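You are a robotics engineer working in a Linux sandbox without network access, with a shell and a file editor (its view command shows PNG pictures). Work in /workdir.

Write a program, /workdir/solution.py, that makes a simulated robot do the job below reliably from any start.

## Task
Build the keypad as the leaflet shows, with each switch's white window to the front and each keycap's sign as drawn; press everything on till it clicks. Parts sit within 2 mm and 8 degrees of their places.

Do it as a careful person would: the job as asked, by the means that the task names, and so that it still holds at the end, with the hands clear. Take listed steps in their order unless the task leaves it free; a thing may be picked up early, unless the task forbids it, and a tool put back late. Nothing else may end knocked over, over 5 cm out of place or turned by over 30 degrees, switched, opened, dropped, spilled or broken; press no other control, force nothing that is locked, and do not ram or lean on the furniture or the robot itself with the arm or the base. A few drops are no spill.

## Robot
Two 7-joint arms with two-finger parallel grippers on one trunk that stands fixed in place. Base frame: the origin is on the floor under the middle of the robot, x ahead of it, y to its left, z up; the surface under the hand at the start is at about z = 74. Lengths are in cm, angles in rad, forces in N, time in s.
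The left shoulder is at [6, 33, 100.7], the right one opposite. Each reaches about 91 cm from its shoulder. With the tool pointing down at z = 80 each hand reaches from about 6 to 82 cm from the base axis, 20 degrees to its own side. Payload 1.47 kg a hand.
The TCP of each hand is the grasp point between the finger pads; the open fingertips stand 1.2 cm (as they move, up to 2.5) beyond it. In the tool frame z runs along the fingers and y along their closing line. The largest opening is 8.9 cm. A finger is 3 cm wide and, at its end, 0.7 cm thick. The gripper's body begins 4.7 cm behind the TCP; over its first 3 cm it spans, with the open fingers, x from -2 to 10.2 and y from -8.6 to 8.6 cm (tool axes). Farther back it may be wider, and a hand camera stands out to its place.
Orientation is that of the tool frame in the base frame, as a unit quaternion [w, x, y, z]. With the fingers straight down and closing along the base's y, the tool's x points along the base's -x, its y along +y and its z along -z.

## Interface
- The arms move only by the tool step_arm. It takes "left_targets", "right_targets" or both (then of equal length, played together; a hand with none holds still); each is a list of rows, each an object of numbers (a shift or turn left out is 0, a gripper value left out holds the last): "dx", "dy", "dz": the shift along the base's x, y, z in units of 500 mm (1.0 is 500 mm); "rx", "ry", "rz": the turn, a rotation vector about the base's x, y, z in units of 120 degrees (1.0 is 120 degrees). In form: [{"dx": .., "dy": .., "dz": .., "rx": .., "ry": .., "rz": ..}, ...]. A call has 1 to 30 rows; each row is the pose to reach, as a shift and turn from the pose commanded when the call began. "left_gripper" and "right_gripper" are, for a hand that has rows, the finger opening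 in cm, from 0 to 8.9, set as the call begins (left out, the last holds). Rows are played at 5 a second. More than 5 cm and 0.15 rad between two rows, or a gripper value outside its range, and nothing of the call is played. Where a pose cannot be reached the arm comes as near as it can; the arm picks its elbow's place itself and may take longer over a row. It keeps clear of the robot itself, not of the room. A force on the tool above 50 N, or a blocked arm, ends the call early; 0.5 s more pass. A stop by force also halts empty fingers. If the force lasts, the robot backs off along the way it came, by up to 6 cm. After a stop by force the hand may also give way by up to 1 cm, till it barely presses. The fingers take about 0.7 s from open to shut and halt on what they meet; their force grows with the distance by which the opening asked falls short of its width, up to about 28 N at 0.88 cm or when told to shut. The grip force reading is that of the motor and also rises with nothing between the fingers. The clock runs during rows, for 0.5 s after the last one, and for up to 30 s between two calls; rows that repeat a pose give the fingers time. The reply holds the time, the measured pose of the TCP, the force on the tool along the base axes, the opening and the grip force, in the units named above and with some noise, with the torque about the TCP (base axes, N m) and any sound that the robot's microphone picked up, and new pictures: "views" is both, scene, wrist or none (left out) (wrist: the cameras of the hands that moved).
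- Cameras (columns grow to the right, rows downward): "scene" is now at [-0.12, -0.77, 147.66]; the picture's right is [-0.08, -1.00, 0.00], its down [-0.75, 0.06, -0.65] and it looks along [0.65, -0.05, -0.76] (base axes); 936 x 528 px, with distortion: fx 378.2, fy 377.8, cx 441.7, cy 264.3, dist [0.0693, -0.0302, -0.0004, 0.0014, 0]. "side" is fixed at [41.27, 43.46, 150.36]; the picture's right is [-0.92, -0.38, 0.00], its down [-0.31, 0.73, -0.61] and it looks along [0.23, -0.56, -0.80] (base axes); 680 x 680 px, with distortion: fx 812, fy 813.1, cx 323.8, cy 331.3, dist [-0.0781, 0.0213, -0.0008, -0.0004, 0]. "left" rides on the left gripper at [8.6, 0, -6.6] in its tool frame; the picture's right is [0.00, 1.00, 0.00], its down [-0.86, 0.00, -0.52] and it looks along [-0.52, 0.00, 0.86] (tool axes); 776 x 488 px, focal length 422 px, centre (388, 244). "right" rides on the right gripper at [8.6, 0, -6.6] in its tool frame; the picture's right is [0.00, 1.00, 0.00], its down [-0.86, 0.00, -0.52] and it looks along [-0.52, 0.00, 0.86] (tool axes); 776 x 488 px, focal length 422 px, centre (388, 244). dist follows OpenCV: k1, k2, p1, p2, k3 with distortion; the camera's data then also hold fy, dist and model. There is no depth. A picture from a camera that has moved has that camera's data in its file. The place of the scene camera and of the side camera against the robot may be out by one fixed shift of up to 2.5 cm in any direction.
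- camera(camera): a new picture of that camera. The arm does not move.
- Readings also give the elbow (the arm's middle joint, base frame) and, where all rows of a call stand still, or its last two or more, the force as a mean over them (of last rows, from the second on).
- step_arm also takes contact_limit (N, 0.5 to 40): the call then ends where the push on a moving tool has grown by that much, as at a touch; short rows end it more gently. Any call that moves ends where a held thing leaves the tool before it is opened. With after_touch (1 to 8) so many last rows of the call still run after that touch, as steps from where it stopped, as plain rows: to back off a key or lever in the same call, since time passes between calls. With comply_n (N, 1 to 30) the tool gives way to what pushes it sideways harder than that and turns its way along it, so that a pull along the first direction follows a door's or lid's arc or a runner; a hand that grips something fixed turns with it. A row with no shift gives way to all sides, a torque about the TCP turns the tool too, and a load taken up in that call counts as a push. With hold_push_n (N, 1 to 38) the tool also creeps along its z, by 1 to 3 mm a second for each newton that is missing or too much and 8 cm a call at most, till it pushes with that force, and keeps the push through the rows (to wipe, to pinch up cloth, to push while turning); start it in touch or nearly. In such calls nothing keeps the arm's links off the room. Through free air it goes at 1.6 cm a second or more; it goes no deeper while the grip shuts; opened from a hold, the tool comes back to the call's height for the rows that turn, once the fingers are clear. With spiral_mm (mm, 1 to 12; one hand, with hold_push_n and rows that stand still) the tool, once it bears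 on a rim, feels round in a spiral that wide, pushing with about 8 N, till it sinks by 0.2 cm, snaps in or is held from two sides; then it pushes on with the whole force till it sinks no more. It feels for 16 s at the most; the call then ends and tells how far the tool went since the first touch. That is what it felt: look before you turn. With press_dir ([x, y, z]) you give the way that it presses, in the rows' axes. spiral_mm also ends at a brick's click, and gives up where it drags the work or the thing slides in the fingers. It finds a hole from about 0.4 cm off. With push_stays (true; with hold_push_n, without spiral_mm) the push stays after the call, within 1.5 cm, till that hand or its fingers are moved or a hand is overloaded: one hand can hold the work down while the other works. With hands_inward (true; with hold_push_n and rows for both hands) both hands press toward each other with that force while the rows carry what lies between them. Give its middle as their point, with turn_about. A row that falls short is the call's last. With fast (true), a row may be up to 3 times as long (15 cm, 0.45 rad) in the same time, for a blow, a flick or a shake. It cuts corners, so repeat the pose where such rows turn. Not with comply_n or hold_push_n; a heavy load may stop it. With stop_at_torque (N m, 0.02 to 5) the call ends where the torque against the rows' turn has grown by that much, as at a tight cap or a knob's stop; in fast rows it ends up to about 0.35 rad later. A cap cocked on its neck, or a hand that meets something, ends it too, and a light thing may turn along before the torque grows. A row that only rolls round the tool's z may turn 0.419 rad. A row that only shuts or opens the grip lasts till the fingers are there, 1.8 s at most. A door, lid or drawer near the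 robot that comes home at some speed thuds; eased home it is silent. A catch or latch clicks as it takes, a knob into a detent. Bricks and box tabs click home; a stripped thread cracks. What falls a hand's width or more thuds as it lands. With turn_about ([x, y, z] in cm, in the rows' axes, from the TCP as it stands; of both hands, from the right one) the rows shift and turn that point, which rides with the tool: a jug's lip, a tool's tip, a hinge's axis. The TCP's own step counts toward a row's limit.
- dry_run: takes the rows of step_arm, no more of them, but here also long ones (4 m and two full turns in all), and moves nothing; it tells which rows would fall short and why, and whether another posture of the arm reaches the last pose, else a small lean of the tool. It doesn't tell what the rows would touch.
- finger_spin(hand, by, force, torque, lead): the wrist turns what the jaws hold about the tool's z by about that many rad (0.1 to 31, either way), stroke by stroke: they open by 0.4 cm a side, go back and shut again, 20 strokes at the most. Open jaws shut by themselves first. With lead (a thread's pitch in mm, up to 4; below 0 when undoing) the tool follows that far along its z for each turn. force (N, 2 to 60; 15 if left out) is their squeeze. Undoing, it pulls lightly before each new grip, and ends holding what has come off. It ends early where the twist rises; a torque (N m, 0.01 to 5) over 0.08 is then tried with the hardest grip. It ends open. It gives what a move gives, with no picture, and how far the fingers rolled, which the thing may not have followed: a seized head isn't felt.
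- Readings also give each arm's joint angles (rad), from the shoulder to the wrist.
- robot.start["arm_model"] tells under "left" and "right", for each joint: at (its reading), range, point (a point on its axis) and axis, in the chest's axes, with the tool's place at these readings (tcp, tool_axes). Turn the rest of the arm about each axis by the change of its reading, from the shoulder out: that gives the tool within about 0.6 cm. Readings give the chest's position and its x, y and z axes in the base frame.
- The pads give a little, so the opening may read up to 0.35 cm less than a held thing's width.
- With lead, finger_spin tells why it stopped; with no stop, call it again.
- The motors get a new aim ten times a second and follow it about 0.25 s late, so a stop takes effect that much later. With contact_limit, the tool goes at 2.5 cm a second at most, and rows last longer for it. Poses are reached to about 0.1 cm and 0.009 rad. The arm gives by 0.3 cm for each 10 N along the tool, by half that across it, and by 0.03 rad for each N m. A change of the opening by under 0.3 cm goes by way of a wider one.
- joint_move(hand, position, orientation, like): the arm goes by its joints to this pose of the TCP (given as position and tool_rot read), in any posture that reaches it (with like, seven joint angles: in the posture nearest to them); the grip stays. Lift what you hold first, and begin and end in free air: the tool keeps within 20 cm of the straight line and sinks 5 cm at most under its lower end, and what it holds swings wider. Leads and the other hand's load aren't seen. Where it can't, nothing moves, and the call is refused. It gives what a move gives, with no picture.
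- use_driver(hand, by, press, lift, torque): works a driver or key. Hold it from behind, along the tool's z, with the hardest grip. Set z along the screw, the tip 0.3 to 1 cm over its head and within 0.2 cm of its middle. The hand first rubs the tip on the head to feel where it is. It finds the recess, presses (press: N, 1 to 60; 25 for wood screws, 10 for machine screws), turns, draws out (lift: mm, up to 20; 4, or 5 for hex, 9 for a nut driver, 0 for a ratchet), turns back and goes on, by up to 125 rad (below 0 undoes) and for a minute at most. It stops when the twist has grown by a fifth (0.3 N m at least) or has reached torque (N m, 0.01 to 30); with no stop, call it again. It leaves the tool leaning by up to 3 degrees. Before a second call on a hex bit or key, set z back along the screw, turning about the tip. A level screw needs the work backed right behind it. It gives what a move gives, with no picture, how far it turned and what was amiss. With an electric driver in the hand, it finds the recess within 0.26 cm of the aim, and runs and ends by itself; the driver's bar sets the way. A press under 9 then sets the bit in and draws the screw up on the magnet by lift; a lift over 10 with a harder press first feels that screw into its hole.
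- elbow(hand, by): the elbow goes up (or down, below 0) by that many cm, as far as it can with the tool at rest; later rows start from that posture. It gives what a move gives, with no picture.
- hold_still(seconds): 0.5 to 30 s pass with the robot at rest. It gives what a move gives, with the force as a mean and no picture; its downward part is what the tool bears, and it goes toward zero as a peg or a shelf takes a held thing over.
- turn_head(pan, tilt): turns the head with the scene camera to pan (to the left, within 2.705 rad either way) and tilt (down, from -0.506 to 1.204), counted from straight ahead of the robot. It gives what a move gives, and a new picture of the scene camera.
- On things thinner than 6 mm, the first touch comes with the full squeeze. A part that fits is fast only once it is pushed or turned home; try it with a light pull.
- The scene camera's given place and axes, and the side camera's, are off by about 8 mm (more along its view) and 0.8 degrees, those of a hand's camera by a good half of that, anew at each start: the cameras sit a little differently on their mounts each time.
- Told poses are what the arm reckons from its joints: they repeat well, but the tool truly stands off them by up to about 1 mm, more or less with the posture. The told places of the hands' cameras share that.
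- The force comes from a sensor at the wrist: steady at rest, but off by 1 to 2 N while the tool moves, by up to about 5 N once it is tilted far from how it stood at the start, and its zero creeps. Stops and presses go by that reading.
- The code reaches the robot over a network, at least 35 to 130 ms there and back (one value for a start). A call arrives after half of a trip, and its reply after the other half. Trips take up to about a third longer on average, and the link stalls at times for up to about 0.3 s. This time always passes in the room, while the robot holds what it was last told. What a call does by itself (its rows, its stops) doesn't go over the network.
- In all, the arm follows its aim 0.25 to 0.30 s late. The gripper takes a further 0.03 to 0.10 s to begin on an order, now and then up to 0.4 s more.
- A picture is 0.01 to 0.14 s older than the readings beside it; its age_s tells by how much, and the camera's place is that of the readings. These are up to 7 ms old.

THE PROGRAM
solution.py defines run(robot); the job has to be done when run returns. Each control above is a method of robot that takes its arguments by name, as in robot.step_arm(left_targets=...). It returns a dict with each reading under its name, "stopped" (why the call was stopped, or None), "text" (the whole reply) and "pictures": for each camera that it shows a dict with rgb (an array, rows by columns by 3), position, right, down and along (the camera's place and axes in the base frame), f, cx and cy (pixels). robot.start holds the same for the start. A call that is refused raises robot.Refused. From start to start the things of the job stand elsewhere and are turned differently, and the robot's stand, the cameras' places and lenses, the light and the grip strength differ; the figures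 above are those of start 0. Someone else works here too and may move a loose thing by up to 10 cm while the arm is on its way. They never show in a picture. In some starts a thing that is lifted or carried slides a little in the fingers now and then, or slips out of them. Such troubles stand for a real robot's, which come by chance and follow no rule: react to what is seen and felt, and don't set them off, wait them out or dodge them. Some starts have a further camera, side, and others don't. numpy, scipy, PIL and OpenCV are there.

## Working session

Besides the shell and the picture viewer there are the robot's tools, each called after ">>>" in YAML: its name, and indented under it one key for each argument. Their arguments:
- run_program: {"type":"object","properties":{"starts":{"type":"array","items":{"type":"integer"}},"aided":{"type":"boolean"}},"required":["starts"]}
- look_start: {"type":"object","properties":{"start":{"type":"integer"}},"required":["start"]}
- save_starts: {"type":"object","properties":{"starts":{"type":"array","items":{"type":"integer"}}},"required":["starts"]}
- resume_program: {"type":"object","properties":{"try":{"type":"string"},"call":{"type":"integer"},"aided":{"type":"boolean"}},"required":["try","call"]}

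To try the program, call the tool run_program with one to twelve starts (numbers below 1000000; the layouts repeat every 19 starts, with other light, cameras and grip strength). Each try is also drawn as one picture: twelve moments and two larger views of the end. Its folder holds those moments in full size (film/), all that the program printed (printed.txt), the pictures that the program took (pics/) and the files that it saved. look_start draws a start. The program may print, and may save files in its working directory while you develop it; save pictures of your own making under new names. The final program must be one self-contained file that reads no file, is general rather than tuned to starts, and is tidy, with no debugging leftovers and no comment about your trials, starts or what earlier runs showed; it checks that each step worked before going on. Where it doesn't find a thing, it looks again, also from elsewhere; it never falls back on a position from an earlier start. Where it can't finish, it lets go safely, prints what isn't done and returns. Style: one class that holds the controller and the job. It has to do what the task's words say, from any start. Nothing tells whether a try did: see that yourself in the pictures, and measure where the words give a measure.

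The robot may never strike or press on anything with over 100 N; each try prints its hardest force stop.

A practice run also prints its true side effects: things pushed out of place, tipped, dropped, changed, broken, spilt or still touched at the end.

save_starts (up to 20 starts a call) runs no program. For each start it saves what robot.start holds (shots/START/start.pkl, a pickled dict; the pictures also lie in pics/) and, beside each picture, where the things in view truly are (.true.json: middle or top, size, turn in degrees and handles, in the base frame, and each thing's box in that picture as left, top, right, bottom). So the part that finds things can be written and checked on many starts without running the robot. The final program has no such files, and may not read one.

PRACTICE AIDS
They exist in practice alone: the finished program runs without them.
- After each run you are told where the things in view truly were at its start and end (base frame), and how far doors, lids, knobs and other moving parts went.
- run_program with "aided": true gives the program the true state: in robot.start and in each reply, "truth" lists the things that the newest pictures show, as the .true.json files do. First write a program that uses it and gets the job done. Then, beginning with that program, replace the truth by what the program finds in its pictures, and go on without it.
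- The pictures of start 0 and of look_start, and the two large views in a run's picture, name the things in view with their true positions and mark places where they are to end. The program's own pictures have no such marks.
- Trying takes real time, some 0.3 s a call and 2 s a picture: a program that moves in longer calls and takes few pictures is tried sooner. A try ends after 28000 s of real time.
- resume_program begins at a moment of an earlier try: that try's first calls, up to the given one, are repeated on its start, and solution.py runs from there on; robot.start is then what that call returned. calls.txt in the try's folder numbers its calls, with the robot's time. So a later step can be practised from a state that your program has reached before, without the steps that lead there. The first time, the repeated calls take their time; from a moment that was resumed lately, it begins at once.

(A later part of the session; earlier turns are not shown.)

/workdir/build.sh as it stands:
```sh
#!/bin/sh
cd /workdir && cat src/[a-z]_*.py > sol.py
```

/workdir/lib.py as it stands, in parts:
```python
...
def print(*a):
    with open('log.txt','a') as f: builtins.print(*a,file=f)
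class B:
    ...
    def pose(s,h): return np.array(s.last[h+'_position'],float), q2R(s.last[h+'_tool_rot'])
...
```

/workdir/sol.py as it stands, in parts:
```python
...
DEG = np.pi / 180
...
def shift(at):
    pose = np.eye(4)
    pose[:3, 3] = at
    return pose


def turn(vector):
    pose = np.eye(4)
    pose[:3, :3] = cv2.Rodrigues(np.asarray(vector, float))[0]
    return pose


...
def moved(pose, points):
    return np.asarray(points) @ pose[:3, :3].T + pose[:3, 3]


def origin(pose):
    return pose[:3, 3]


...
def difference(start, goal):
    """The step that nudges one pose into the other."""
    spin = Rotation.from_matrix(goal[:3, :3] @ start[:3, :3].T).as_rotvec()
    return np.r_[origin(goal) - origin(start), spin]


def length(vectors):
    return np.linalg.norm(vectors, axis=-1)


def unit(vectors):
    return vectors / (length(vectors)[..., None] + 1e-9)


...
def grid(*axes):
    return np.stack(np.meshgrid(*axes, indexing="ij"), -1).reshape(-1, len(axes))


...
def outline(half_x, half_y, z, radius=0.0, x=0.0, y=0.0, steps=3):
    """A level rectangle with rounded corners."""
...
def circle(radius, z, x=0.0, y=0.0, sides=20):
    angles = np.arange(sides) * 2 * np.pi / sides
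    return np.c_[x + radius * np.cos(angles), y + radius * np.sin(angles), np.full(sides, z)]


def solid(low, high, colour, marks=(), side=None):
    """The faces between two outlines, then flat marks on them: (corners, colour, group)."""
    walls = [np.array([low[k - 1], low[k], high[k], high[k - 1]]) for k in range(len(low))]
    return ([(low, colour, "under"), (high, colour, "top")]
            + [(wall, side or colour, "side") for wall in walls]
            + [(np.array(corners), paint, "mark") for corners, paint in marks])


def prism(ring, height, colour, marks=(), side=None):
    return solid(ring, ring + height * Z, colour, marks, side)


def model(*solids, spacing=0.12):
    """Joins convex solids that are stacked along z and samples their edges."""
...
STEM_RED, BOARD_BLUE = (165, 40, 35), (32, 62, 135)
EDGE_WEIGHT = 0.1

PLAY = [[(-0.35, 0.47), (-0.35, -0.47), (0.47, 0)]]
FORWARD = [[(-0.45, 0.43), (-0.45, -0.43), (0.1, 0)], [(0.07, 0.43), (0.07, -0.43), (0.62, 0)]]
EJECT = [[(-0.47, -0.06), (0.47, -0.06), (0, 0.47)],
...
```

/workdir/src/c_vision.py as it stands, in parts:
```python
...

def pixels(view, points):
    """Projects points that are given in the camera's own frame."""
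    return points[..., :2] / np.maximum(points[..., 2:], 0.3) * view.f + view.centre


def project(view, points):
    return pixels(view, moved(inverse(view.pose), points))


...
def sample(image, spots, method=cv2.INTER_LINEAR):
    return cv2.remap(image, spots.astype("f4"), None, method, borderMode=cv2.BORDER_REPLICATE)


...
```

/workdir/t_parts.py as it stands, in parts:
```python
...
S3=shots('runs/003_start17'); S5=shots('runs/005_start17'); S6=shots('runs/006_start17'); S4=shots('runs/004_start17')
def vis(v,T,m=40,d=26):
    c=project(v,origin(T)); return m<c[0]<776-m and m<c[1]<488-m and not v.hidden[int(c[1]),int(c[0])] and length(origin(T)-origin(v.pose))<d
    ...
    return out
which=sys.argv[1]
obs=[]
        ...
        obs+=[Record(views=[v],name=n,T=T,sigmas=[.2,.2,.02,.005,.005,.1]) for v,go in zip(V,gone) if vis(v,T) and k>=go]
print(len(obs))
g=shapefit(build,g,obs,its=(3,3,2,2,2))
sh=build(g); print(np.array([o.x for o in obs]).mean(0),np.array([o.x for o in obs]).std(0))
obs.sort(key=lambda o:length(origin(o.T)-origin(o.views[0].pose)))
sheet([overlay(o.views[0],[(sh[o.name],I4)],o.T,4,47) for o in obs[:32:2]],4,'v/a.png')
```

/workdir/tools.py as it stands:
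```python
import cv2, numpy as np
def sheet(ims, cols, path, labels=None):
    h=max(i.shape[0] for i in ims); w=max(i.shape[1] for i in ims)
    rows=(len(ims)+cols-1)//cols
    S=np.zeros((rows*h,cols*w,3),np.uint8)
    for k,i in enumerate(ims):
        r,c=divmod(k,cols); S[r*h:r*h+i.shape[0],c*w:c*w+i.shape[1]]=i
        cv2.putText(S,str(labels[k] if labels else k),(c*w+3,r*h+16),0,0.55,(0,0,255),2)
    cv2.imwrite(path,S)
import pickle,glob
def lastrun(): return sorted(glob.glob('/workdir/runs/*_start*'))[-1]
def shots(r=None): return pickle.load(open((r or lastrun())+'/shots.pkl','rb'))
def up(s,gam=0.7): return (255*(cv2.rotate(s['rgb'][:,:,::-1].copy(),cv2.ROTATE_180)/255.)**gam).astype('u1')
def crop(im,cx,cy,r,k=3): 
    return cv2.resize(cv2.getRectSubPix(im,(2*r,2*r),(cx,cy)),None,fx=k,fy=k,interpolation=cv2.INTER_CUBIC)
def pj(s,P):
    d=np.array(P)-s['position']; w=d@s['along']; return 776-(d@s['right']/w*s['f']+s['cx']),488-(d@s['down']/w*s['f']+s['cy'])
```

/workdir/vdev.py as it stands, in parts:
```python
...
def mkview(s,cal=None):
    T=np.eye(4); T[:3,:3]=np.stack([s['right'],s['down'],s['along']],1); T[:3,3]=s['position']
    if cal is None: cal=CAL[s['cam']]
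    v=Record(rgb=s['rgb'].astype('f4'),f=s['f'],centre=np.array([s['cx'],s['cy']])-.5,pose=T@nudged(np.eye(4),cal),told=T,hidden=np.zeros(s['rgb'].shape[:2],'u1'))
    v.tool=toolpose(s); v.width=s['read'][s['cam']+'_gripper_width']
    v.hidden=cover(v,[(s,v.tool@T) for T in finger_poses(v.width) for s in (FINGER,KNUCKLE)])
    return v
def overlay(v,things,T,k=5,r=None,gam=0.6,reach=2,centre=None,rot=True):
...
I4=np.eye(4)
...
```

View /workdir/v/a.png

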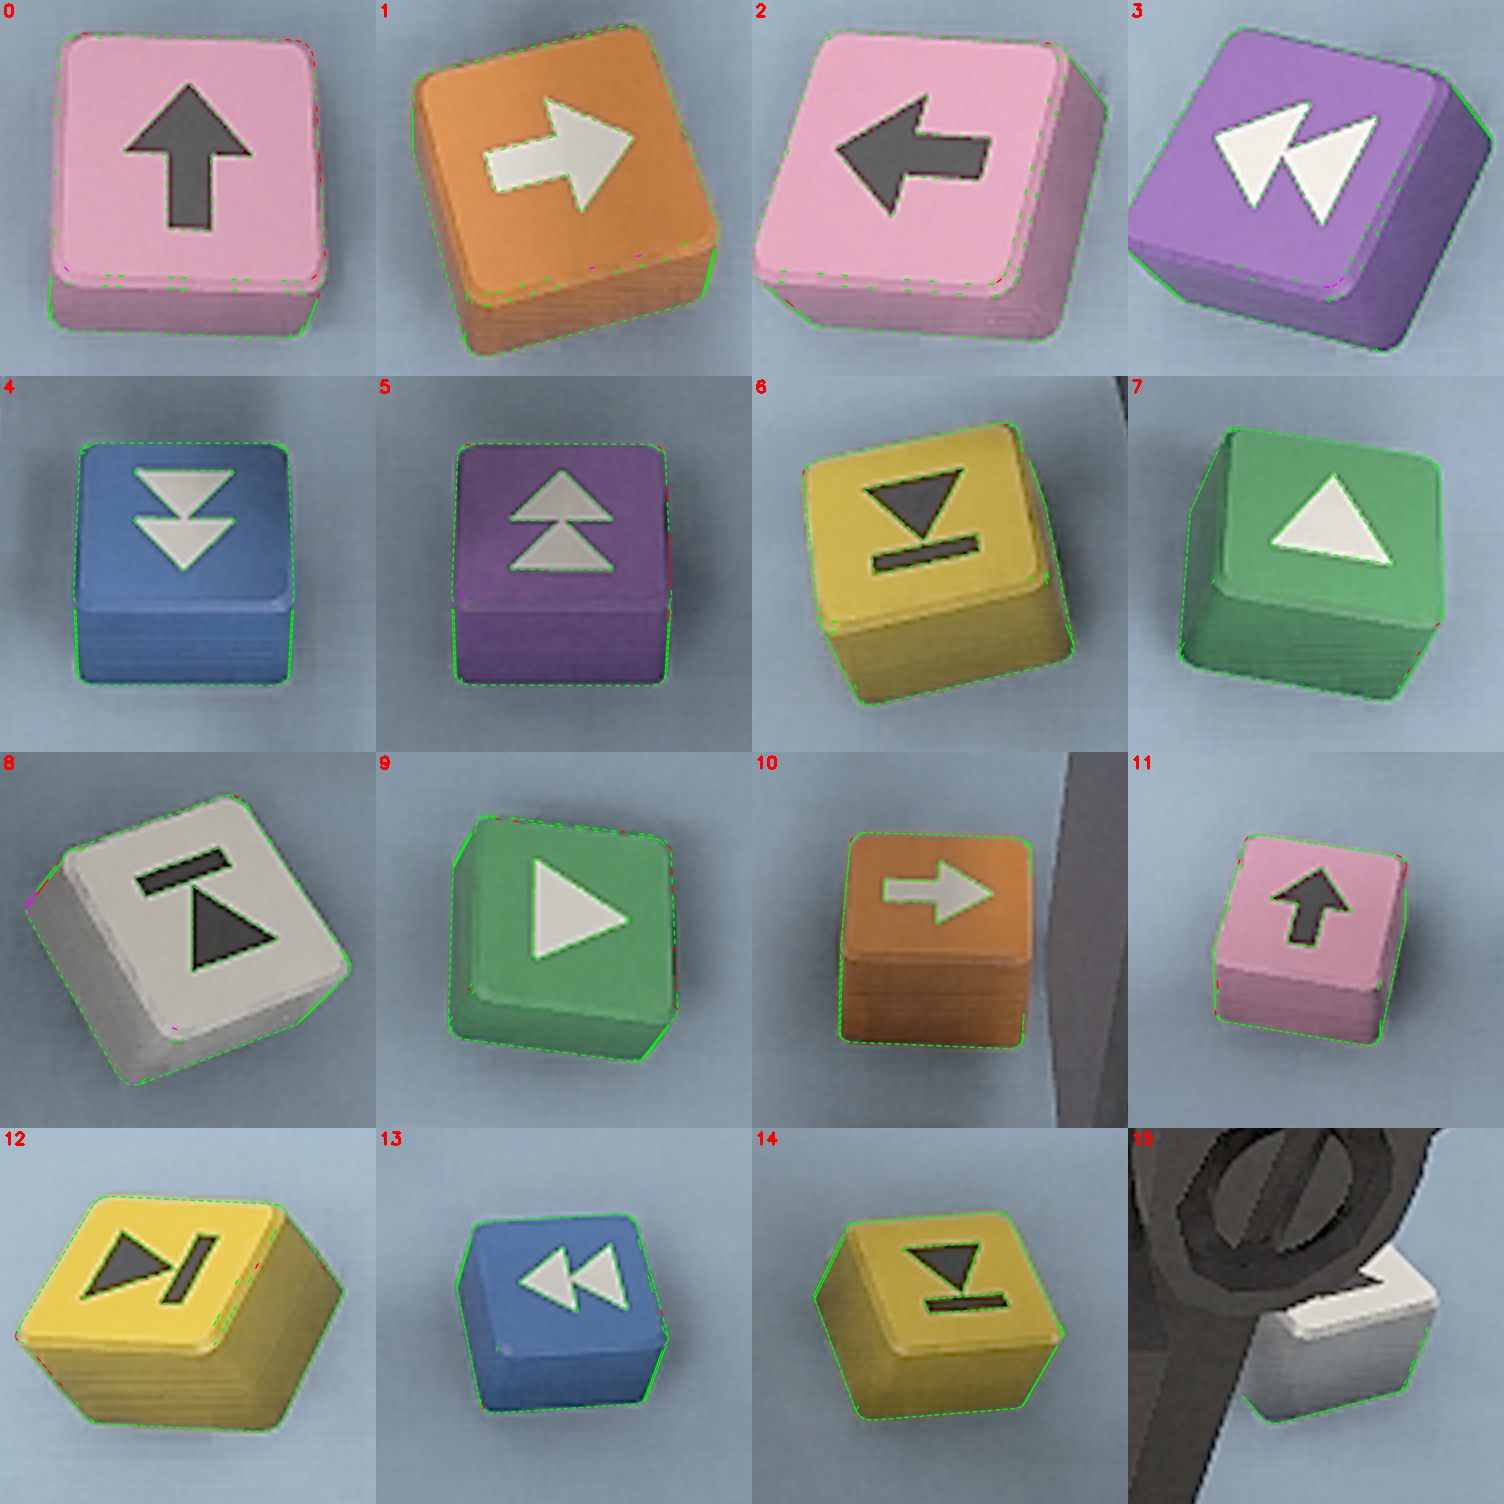

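```bash
cd /workdir && python3 - <<'EOF'
s=open('t_parts.py').read()
s=s.replace("which=sys.argv[1]",'''def scr(g):
    h=g['h']
    marks=[(outline(g['dx'],g['dy'],h,0,g['dc']),BLACK)]+[(circle(g['pr'],h,g['px'],(k-1.5)*g['pp'],8),STEEL) for k in range(4)]
    return {'s':model(prism(outline(.25,.7,-.7,0,.6),.7,BLACK),solid(outline(g['a'],g['b'],0,g['r']),outline(g['a'],g['b'],h-g['bev'],g['r']),BOARD_BLUE),solid(outline(g['a'],g['b'],h-g['bev'],g['r']),outline(g['a']-g['bev'],g['b']-g['bev'],h,g['r']),BOARD_BLUE,marks),spacing=.1)}
def knob(g):
    return {'s':model(solid(circle(g['r'],0),circle(g['r1'],g['h']),STEEL),solid(circle(g['r1'],g['h']),circle(g['r2'],g['h2']),STEEL),spacing=.1)}
def tray(g):
    return {'t':model(prism(outline(g['a'],g['b'],-g['h'],g['r']),g['h'],WHITE,[(outline(g['p'],g['p'],0,0,x,y),(90,95,100)) for x in(-3,3) for y in(-4.8,-1.6,1.6,4.8)][:8 if g['p']>0 else 0]),spacing=.25),
            'u':model(prism(outline(g['a'],g['b'],-g['h'],g['r']),g['h'],WHITE),spacing=.25),
            'h':model(prism(outline(g['ha'],g['hb'],-g['hh'],g['hr']),g['hh'],WHITE,[(outline(g['sa'],g['sb'],0,0,g['sx']),(90,90,90))]),spacing=.12)}
which=sys.argv[1]''')
s=s.replace("print(len(obs))",'''if which=='scr':
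    build=scr; g=dict(h=1,dx=.52,dy=1.65,dc=-.23,pr=.1,px=.62,pp=.3,a=1,b=2,r=.1,bev=.05)
    R=turn(Z*9*DEG)@turn(-Y*26*DEG); T=shift([66.9,11.8,75.3])@R@shift([0,0,-.15])
    obs=[Record(views=[mkview(s) for s in S3[9:13]+[S5[8]]],name='s',T=T,sigmas=[.2,.2,.2,.1,.1,.1]),Record(views=[mkview(S6[8])],name='s',T=T,sigmas=[.1,.1,.05,.1,.1,.1])]
if which=='knob':
    build=knob; g=dict(r=1.1,r1=1.1,h=1.4,r2=1.0,h2=1.5)
    for p,vs in(((49.2,-6.23),[S3[8],S6[24],S6[13],S3[5],S3[7]]+S4[:5]),((72.45,-27.15),[S6[27],S3[1],S3[3],S6[26]])):
        T=shift([*p,74.7]); obs+=[Record(views=[v],name='s',T=T,sigmas=[.2,.2,.02,.005,.005,.001]) for v in map(mkview,vs) if vis(v,T,30,35)]
if which=='tray':
    build=tray; g=dict(a=4.25,b=6.1,h=1,r=.4,p=.72,ha=1.1,hb=2,hh=1,hr=.2,sa=.27,sb=.72,sx=.6)
    V=[mkview(s) for s in S3[9:13]+S5[:4]]
    obs=[Record(views=[v],name='u',T=shift([58.7,13.7,75.7]),sigmas=[.1,.1,.02,.003,.003,.01]) for v in V]+[Record(views=[mkview(S6[i])],name='t',T=shift([58.7,13.7,75.7]),sigmas=[.1,.1,.02,.003,.003,.01]) for i in (8,9,10,13)]
    obs+=[Record(views=V[:4],name='h',T=shift([68.7,15.6,75.7]),sigmas=[.5,.5,.1,.003,.003,.05],reach=20)]
print(len(obs))''')
s=s.replace("sheet([overlay(o.views[0],[(sh[o.name],I4)],o.T,4,47) for o in obs[:32:2]],4,'v/a.png')","""
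for o in obs[:3]+obs[-1:]: print(o.name,difference(I4,o.T))
k,r=dict(scr=(2.5,75),knob=(4,47),tray=(1,187)).get(which,(4,47))
cv2.imwrite('v/tmp.png',np.zeros((2,2)));sheet([overlay(v,[(sh[o.name],I4)],o.T,k,r) for o in obs for v in o.views][::2 if which=='tray' else 1][:8],4,'v/%s.png'%which)""")
open('t_parts.py','w').write(s)
EOF
python3 t_parts.py scr;  python3 t_parts.py knob; python3 t_parts.py tray; python3 -c "
import cv2,numpy as np
a=[cv2.imread('/workdir/v/%s.png'%n) for n in('scr','knob')]; w=min(i.shape[1] for i in a); cv2.imwrite('/workdir/v/a.png',np.vstack([i[:,:w] for i in a]))"
```

```text
2
0 median miss 0.4 share 0.822
1 median miss 0.409 share 0.828
2 median miss 0.369 share 0.828
3 median miss 0.353 share 0.831
4 median miss 0.348 share 0.834
h=1.002(37), dx=0.520(9), dy=1.645(12), dc=-0.237(17), pr=0.114(13), px=0.615(22), pp=0.302(14), a=0.997(11), b=1.993(12), r=0.109(39), bev=0.040(23)
[ 0.007 -0.046  0.008 -0.001  0.005  0.001] [0.009 0.007 0.01  0.001 0.004 0.005]
s [66.98  11.772 75.163  0.037 -0.444  0.16 ]
s [66.963 11.757 75.184  0.033 -0.451  0.152]
s [66.963 11.757 75.184  0.033 -0.451  0.152]
8
0 median miss 0.534 share 0.689
1 median miss 0.503 share 0.715
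2 median miss 0.468 share 0.743
3 median miss 0.47 share 0.746
4 median miss 0.461 share 0.743
r=1.083(20), r1=1.104(12), h=1.432(52), r2=1.039(22), h2=1.525(39)
[-0.033  0.024  0.001 -0.     0.     0.   ] [0.097 0.118 0.002 0.    0.    0.   ]
s [ 72.279 -26.954  74.698  -0.     -0.      0.   ]
s [49.325 -6.184 74.702  0.     0.     0.   ]
s [49.225 -6.22  74.7   -0.     0.     0.   ]
s [ 72.419 -27.073  74.699  -0.     -0.     -0.   ]
13
0 median miss 0.83 share 0.272
1 median miss 0.561 share 0.306
2 median miss 0.362 share 0.318
3 median miss 0.38 share 0.314
4 median miss 0.388 share 0.307
a=4.227(29), b=6.133(42), h=1.058(57), r=0.393(93), p=0.737(7), ha=1.170(21), hb=2.069(36), hh=0.944(42), hr=0.182(75), sa=0.277(23), sb=0.733(32), sx=0.570(30)
[ 0.059  0.017  0.001 -0.    -0.     0.001] [0.164 0.105 0.004 0.    0.    0.002]
t [58.759 13.703 75.708  0.    -0.     0.002]
u [58.774 13.692 75.702  0.    -0.    -0.001]
u [58.66  13.699 75.699 -0.     0.     0.001]
h [69.191 15.944 75.698  0.    -0.     0.005][ WARN:0@3.365] global loadsave.cpp:1063 imwrite_ Unsupported depth image for selected encoder is fallbacked to CV_8U.
[ WARN:0@1.761] global loadsave.cpp:1063 imwrite_ Unsupported depth image for selected encoder is fallbacked to CV_8U.
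[ WARN:0@5.384] global loadsave.cpp:1063 imwrite_ Unsupported depth image for selected encoder is fallbacked to CV_8U.
```

View /workdir/v/a.png

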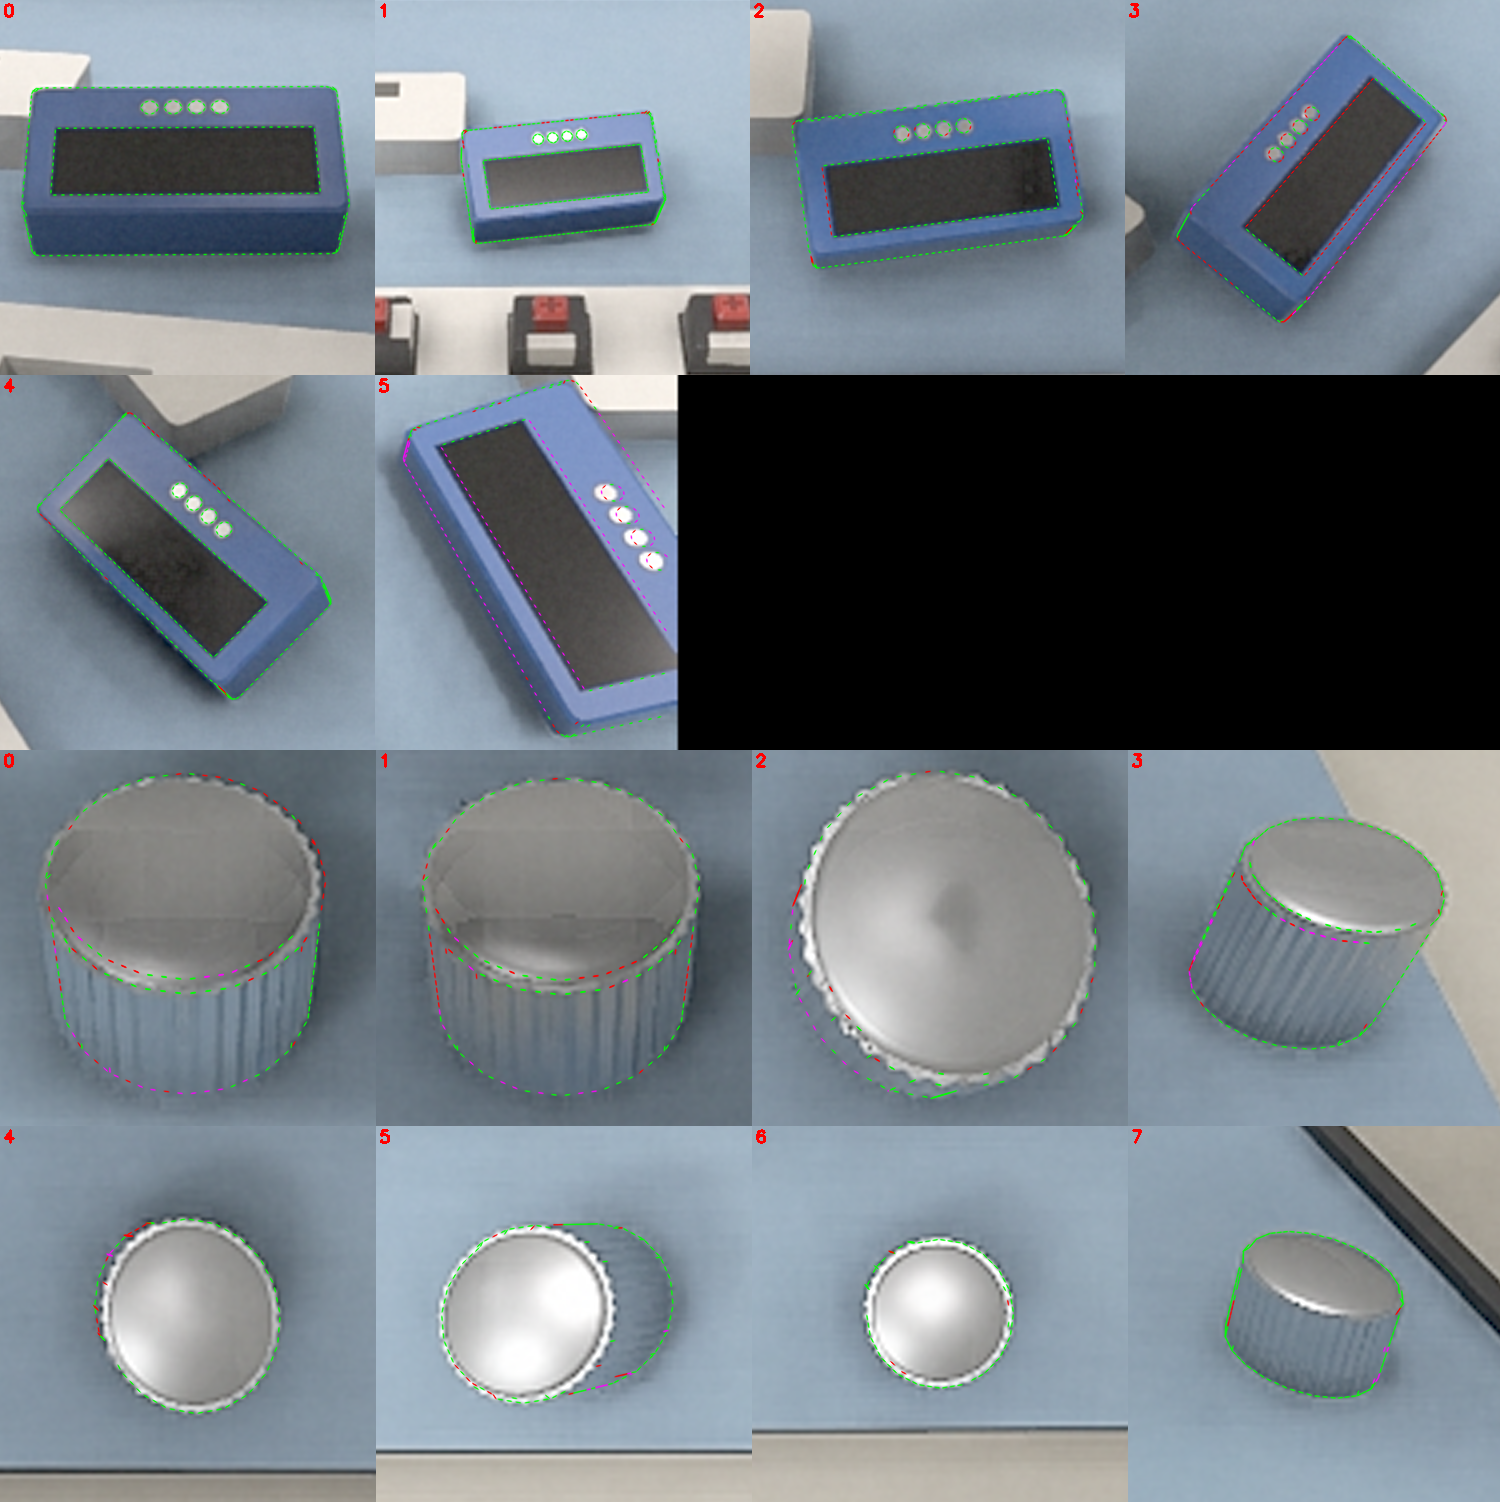

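View /workdir/v/tray.png

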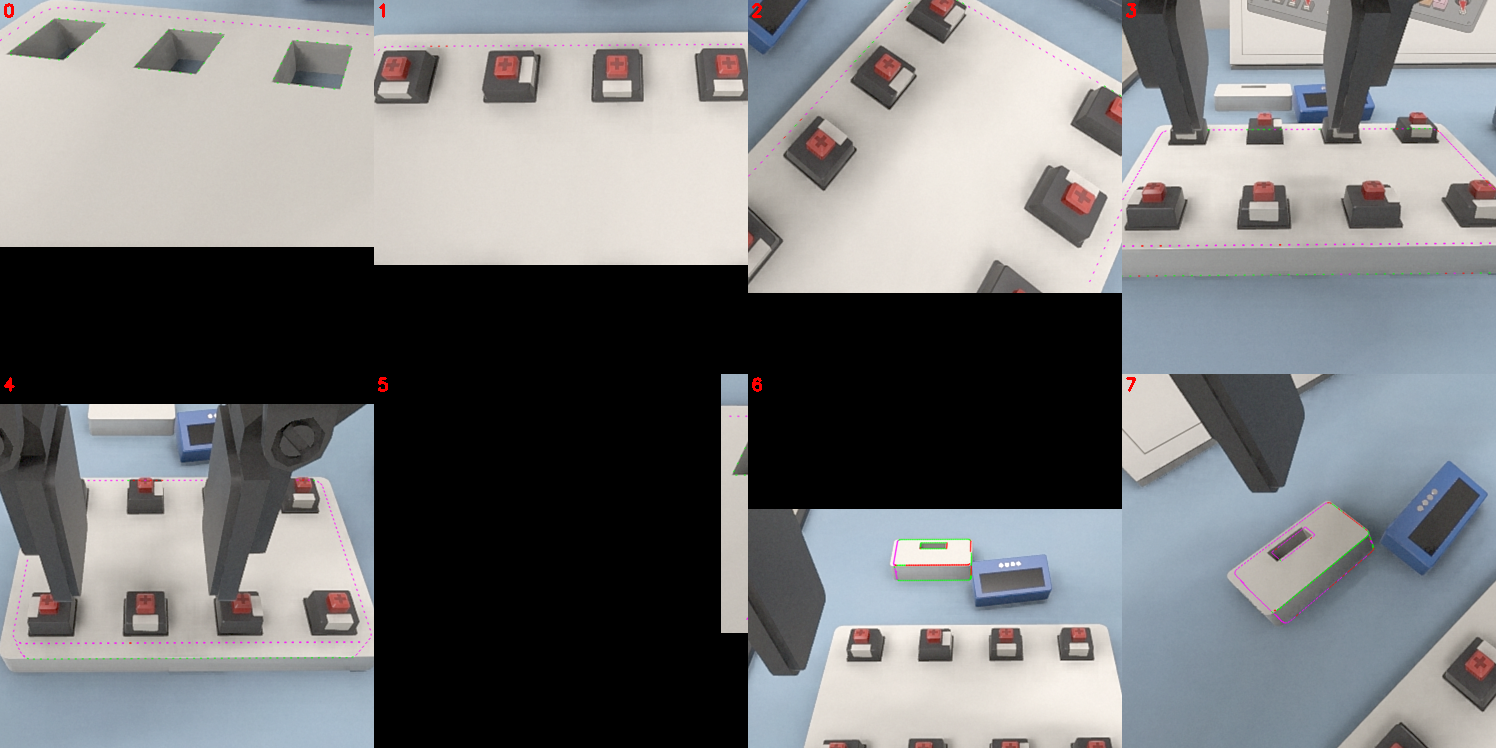

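```bash
cd /workdir && sed -i 's/a=4.25,b=6.1,h=1,r=.4,p=.72,ha=1.1,hb=2,/a=4.6,b=6.4,h=1,r=.4,p=.72,ha=1.2,hb=2.2,/; s/shift(\[68.7,15.6,75.7\])/shift([69.3,16.1,75.7])/' t_parts.py && python3 t_parts.py tray 2>/dev/null | tail -7
cat > t_st.py <<'EOF'
from vdev import *
import time
def stereo(a,b):
    base=origin(b.pose)-origin(a.pose); ex=unit(base); ez=a.pose[:3,2]+b.pose[:3,2]; ez=unit(ez-ex*(ez@ex)); R=np.c_[ex,np.cross(ez,ex),ez]
    f=a.f/1.5; W,H=640,420
    c=np.array([W,H])/2
    uv=grid(np.arange(H),np.arange(W))[:,::-1].reshape(H,W,2); rays=np.dstack([(uv-c)/f,np.ones((H,W))])@R.T
    ims=[];ok=[]
    for v in(a,b):
        sp=pixels(v,rays@v.pose[:3,:3]); ims.append(sample(cv2.GaussianBlur(v.rgb,(0,0),.7),sp).astype('u1'))
        ok.append(cv2.remap(1-v.hidden,sp.astype('f4'),None,cv2.INTER_NEAREST))
    B=length(base); nd=int(np.ceil(f*B/14/16))*16
    sg=cv2.StereoSGBM_create(0,nd,5,P1=600,P2=4000,disp12MaxDiff=1,uniquenessRatio=12,speckleWindowSize=150,speckleRange=1,mode=cv2.STEREO_SGBM_MODE_SGBM_3WAY)
    d=sg.compute(*[np.pad(i,((0,0),(nd,0),(0,0))) for i in ims])[:,nd:]/16.
    ok2=cv2.remap(ok[1],(uv-np.dstack([d,0*d])).astype('f4'),None,cv2.INTER_NEAREST)
    good=(d>f*B/90)&(ok[0]>0)&(ok2>0)
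    P=origin(a.pose)+rays*(f*B/np.maximum(d,1))[...,None]
    return P,good,ims[0]
out=[]
for r in (0,3,11):
    S=shots('runs/007_start%d'%r); print([(s['cam'],np.round(s['position'])) for s in S])
    for h in('left','right'):
        V=[mkview(s,np.zeros(6)) for s in S if s['cam']==h]
        t=time.time(); P,good,im=stereo(V[0],V[1]); print(time.time()-t)
        col=cv2.applyColorMap(np.clip((P[...,2]-72)*10,0,255).astype('u1'),cv2.COLORMAP_TURBO)*good[...,None]
        out.append(np.hstack([im[:,:,::-1],col])[::2,::2])
sheet(out,2,'v/a.png')
EOF
python3 t_st.py
```

```text
4 median miss 0.258 share 0.847
a=4.613(8), b=6.510(10), h=0.959(23), r=0.401(41), p=0.738(7), ha=1.195(20), hb=2.202(18), hh=0.910(39), hr=0.218(62), sa=0.271(24), sb=0.733(27), sx=0.587(30)
[ 0.011 -0.005 -0.003 -0.    -0.     0.002] [0.058 0.057 0.02  0.    0.    0.002]
t [58.759 13.703 75.707 -0.    -0.     0.002]
u [58.71  13.736 75.702  0.     0.     0.002]
u [58.722 13.665 75.703 -0.    -0.     0.001]
h [69.247 16.004 75.63   0.    -0.     0.008]
[('left', array([ 48.,  13., 110.])), ('right', array([ 48., -13., 110.])), ('left', array([ 53.,  25., 110.])), ('right', array([ 53., -25., 110.]))]
0.255479097366333
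0.24692320823669434
[('left', array([ 48.,  13., 110.])), ('right', array([ 48., -13., 110.])), ('left', array([ 53.,  25., 110.])), ('right', array([ 53., -25., 110.]))]
0.22681427001953125
0.2299487590789795
[('left', array([ 48.,  13., 110.])), ('right', array([ 48., -13., 110.])), ('left', array([ 53.,  25., 110.])), ('right', array([ 53., -25., 110.]))]
0.21996021270751953
0.21815848350524902
```

View /workdir/v/a.png

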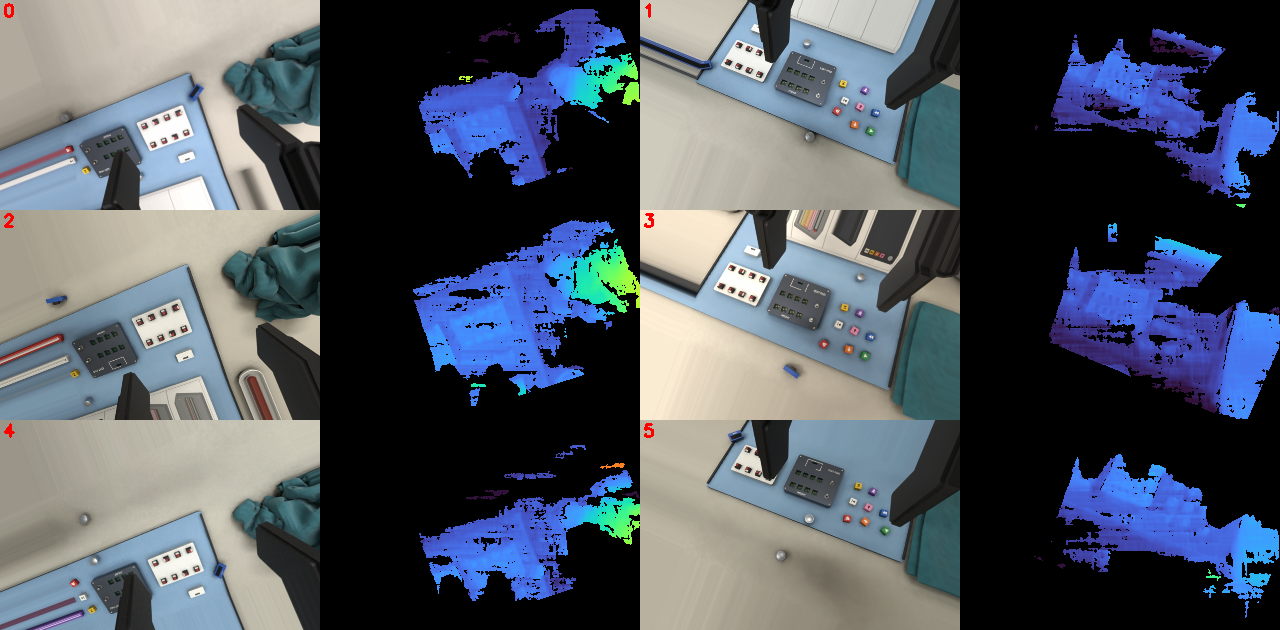

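```bash
cd /workdir && cat > src/b_parts.py <<'EOF'


# ---------------------------------------------------------------- the kit
# A part's x points to the back of the keypad, its y to the left and its z up.

WHITE, BLACK, STEEL = (205, 200, 190), (30, 28, 28), (150, 150, 148)
MAT_BLUE, BOARD_BLUE, STEM_RED = (108, 135, 158), (32, 62, 130), (160, 42, 35)

PLAY = [[(-0.355, 0.48), (-0.355, -0.48), (0.48, 0)]]
FORWARD = [[(-0.51, 0.42), (-0.51, -0.42), (0.02, 0)], [(0, 0.42), (0, -0.42), (0.52, 0)]]
EJECT = [[(-0.475, -0.1), (0.475, -0.1), (0, 0.47)],
         [(-0.475, -0.42), (0.475, -0.42), (0.475, -0.22), (-0.475, -0.22)]]
SKIP = [[(-0.42, 0.4), (-0.42, -0.4), (0.23, 0)],
        [(0.26, -0.4), (0.445, -0.4), (0.445, 0.4), (0.26, 0.4)]]
ARROW = [[(-0.43, 0), (0.43, 0), (0, 0.51)],
         [(-0.145, -0.5), (0.145, -0.5), (0.145, 0), (-0.145, 0)]]

# The leaflet's keycaps, back row then front row, from the left: colour, sign, its way, ink.
KEYCAPS = {"blue keycap": ((35, 68, 130), FORWARD, -1, WHITE),
           "green keycap": ((42, 122, 55), PLAY, 1, WHITE),
           "purple keycap": ((92, 48, 135), FORWARD, 1, WHITE),
           "red keycap": ((165, 42, 36), EJECT, 1, WHITE),
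           "white keycap": ((190, 185, 175), SKIP, -1, BLACK),
           "yellow keycap": ((195, 158, 30), SKIP, 1, BLACK),
           "orange keycap": ((200, 105, 30), ARROW, -1, WHITE),
           "pink keycap": ((190, 105, 140), ARROW, 1, BLACK)}
HOLES = list(product((0.2, -3.8), (4.8, 2.7, 0.6, -1.5)))
SHAFTS = [(0.2, -4.8), (-3.8, -4.8)]
SCREEN_PLACE = (4.105, 1.655)
POCKETS = list(product((3.0, -3.0), (4.8, 1.6, -1.6, -4.8)))
BODY_HEIGHT, TRAY_HEIGHT, MAT_HEIGHT, RAIL_HEIGHT = 1.7, 1.0, 0.7, 0.5


def body_model():
    grey, dark = (62, 64, 72), (15, 25, 15)
    marks = [(outline(0.722, 0.722, 0, 0, x, y), dark) for x, y in HOLES]
    marks += [(outline(1.215, 2.22, 0, 0, *SCREEN_PLACE), WHITE),
              (outline(1.115, 2.12, 0, 0, *SCREEN_PLACE), grey),
              (outline(0.27, 0.72, 0, 0, SCREEN_PLACE[0] + 0.595, SCREEN_PLACE[1]), dark)]
    shafts = [piece for x, y in SHAFTS for piece in (prism(circle(0.585, 0, x, y, 6), 0.23, STEEL),
                                                     prism(circle(0.3, 0.23, x, y, 12), 1.02, STEEL))]
    return model(prism(outline(6.0, 6.8, -1.5, 0.65), 1.5, grey, marks, side=(45, 55, 70)),
                 *shafts, spacing=0.2)


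def switch_model():
    def square(half, z):
        return outline(half, half, z, 0.06, steps=1)

    window = [(outline(0.17, 0.415, 0.65, 0, x=-0.535), WHITE),
              ([(-0.705, -0.415, 0.65), (-0.705, 0.415, 0.65), (-0.72, 0.415, 0.25),
                (-0.72, -0.415, 0.25)], WHITE)]
    cross = [(outline(*halves, 1.02), (115, 32, 28)) for halves in ((0.19, 0.06), (0.06, 0.19))]
    return model(prism(circle(0.19, -0.8, sides=8), 0.3, BLACK),
                 solid(square(0.6, -0.5), square(0.7, -0.3), BLACK),
                 prism(square(0.7, -0.3), 0.3, BLACK),
                 prism(square(0.785, 0), 0.03, BLACK),
                 solid(square(0.72, 0.03), outline(0.667, 0.638, 0.65, 0.06, steps=1), BLACK, window),
                 prism(square(0.3, 0.65), 0.28, STEM_RED),
                 solid(square(0.3, 0.93), square(0.23, 1.02), STEM_RED, cross), spacing=0.08)


def keycap_model(colour, sign, way, ink):
    shoulder = outline(0.865, 0.865, 1.0, 0.14, steps=2)
    marks = [([(way * up, -way * right, 1.055) for right, up in piece], ink) for piece in sign]
    return model(solid(outline(0.89, 0.89, 0, 0.14, steps=2), shoulder, colour),
                 solid(shoulder, outline(0.81, 0.81, 1.055, 0.1, steps=2), colour, marks), spacing=0.08)


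def screen_model():
    shoulder = outline(1.0, 2.0, 0.96, 0.11, steps=2)
    marks = [(outline(0.52, 1.645, 1.0, 0, x=-0.237), BLACK)]
    marks += [(circle(0.11, 1.0, 0.615, y, 8), STEEL) for y in (-0.45, -0.15, 0.15, 0.45)]
    return model(prism(outline(0.25, 0.7, -0.7, 0, x=0.595), 0.7, BLACK),
                 solid(shoulder - 0.96 * Z, shoulder, BOARD_BLUE),
                 solid(shoulder, outline(0.96, 1.96, 1.0, 0.11, steps=2), BOARD_BLUE, marks), spacing=0.1)


BODY = body_model()
TRAY = model(prism(outline(4.6, 6.5, -TRAY_HEIGHT, 0.4), TRAY_HEIGHT, WHITE,
                   [(outline(0.735, 0.735, 0, 0, x, y), (70, 72, 75)) for x, y in POCKETS]), spacing=0.2)
HOLDER = model(prism(outline(1.2, 2.2, -0.95, 0.2), 0.95, WHITE,
                     [(outline(0.27, 0.73, 0, 0, x=0.59), (80, 80, 80))]))
SWITCH, SCREEN = switch_model(), screen_model()
KNOB = model(prism(circle(1.1, 0), 1.47, STEEL, side=(100, 110, 120)), spacing=0.1)

# A finger's z points outward from its pad and its y from the tip toward the wrist.
FINGER = model(prism(outline(1.46, 1.91, 0, 0.3, y=2.045), 0.21, BLACK),
               prism(outline(1.5, 2.13, 0.21, 0.28, y=2.13), 0.51, BLACK),
               prism(outline(0.75, 2.65, 0.72, 0.7, y=3.35), 0.69, BLACK), spacing=0.2)
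KNUCKLE = model(prism(outline(1.5, 1.7, 0.2, y=5.8), 1.9, BLACK),
                solid(outline(1.5, 1.4, 2.1, y=6.1), outline(1.5, 0.2, 5.0, y=7.3), BLACK), spacing=1.0)


def tip_depth(width):
    """How far the fingertips stand beyond the TCP at this opening."""
    return 2.46 - 5.83 + np.sqrt(5.83 ** 2 - (width / 2 - 0.8) ** 2)


def finger_poses(width):
    one = shift([0, width / 2, tip_depth(width)]) @ turn(-90 * DEG * X)
    return [one, turn(np.pi * Z) @ one]
EOF
python3 - <<'EOF'
s=open('/workdir/src/c_vision.py').read()
s=s.replace('''def pixels(view''','''EDGE_WEIGHT = 0.1


def pixels(view''',1)
open('/workdir/src/c_vision.py','w').write(s)
EOF
./build.sh
cat > t_col.py <<'EOF'
from vdev import *
for r in range(19,27):
    S=shots('runs/008_start%d'%r); tr={t['name']:t for t in S[1]['truth']+S[3]['truth']}
    for i in (0,1,3):
        v=mkview(S[i],np.zeros(6)); im=v.rgb.reshape(-1,3); blue=(im[:,2]>im[:,0]*1.2)&(im[:,2]>90)&(im[:,2]>im[:,1]*1.08); mat=np.median(im[blue],0)
        s='%d %s mat %s '%(r,S[i]['cam'][0],mat.astype(int))
        if i:
          for n in KEYCAPS:
            if n not in tr: continue
            t=tr[n]; T=shift(t['centre'])@turn(Z*DEG*t['yaw']); p=project(v,moved(T,[[a,b,.5] for a in(-.62,.62) for b in(-.62,.62)]))
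            c=np.median(sample(v.rgb,p[None])[0],0)*np.array(MAT_BLUE)/mat; s+=' %s%s'%(n[:2],c.astype(int))
        print(s)
EOF
python3 t_col.py
cat > t_mat.py <<'EOF'
from vdev import *
S=shots('runs/003_start17'); S5=shots('runs/005_start17')
def top(v,z,c,r,k):
    g=grid(c[0]+r-np.arange(int(2*r*k))/k,c[1]+r-np.arange(int(2*r*k))/k); n=int(2*r*k)
    im=sample(v.rgb,project(v,np.c_[g,np.full(len(g),z)]).reshape(n,n,2),cv2.INTER_CUBIC)[:,:,::-1]; im=(255*np.clip(im/255,0,1)**.7).astype('u1').copy()
    for i in range(int(2*r*2)+1):
        p=int(i*k/2); cv2.line(im,(p,0),(p,8 if i%2 else 16),(0,255,255)); cv2.line(im,(0,p),(8 if i%2 else 16,p),(0,255,255))
    return im
sheet([top(mkview(s),74.7,c,4,60) for s,c in((S[6],(49,-30)),(S[8],(49,-30)),(S[7],(49,-30)),(S[9],(49,25)),(S5[8],(49,25)),(S5[7],(49,25)))],3,'v/a.png')
EOF
python3 t_mat.py
```

```text
19 l mat [112 133 147] 
19 r mat [ 97 110 119]  bl[ 56  87 129] gr[ 62 117  81] pu[ 93  83 126] re[114  68  72] wh[127 136 140] ye[89 87 66] or[132  93  60]
19 r mat [ 93 105 115]  bl[ 56  77 112] gr[49 89 62] pu[ 82  78 115] re[102  51  43] wh[130 139 139] ye[87 85 48] or[121  82  69]
20 l mat [110 140 166] 
20 r mat [ 96 121 143]  bl[ 49  75 117] gr[63 86 84] pu[ 82  66 120] re[ 92 107 127] wh[140 145 153] ye[129 130  85] or[100  94  89]
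20 r mat [102 129 153]  bl[ 84 110 142] gr[ 78 106 113] pu[ 99  74 142] re[110 137 160] wh[110 122 131] ye[69 62 37] or[102 126 148]
21 l mat [122 151 175] 
21 r mat [120 134 149]  bl[ 63  90 131] gr[ 52 100  66] pu[101  93 142] re[142  57  54] wh[189 193 187] ye[148 141  94] or[154  84  44]
21 r mat [102 114 127]  bl[ 55  86 141] gr[ 51 108  65] pu[106 129 155] re[120 123 131] wh[154 169 176] ye[103 130 150] or[113 118 101]
22 l mat [123 148 162] 
22 r mat [120 147 165]  bl[ 33  58 103] gr[44 94 57] pu[ 77  55 103] re[112  46  47] wh[162 163 158] ye[121 103  40] or[138  81  36]
22 r mat [111 136 152]  bl[ 38  63 109] gr[44 93 57] pu[56 38 85] re[ 88 106 124] wh[ 91  97 100] ye[146 129  53] or[136  84  55]
23 l mat [115 149 180] 
23 r mat [100 127 151]  bl[ 39  64 111] gr[36 78 48] pu[ 93  95 135] re[106  69  77] wh[113 114 115] ye[147 139  99] or[115  69  63]
23 r mat [107 134 159]  bl[ 71  94 130] gr[45 94 59] pu[108  98 153] re[116  98 107] wh[147 159 167] ye[141 140  99] or[117 103  87]
24 l mat [120 145 166] 
24 r mat [127 151 169]  bl[ 35  63 113] gr[39 80 51] pu[ 72  80 106] re[90 74 87] wh[138 147 152] ye[110 110  70] or[113  73  40]
24 r mat [138 163 182]  bl[ 66  92 130] gr[57 97 78] pu[105 119 153] re[167  64  60] wh[112 117 126] ye[121 133  80] or[131 111  98]
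25 l mat [109 135 159] 
25 r mat [ 95 111 128]  bl[ 50  82 139] gr[ 62 131  76] pu[102  69 141] re[175  69  63] wh[193 194 185] ye[185 155  49] or[195 107  54]
25 r mat [ 86 101 116]  bl[ 51  85 149] gr[ 58 128  71] pu[101  67 139] re[166  59  54] wh[209 210 200] ye[179 147  38] or[195 103  46]
26 l mat [112 149 183] 
26 r mat [101 129 156]  bl[ 51  75 114] gr[39 83 51] pu[ 73  69 110] re[106  63  69] wh[119 123 122] ye[137 122  62] or[108  69  48]
26 r mat [108 137 167]  bl[ 38  63 108] gr[45 99 58] pu[51 38 82] re[91 32 35] wh[92 97 98] ye[87 76 30] or[140  76  38]
```

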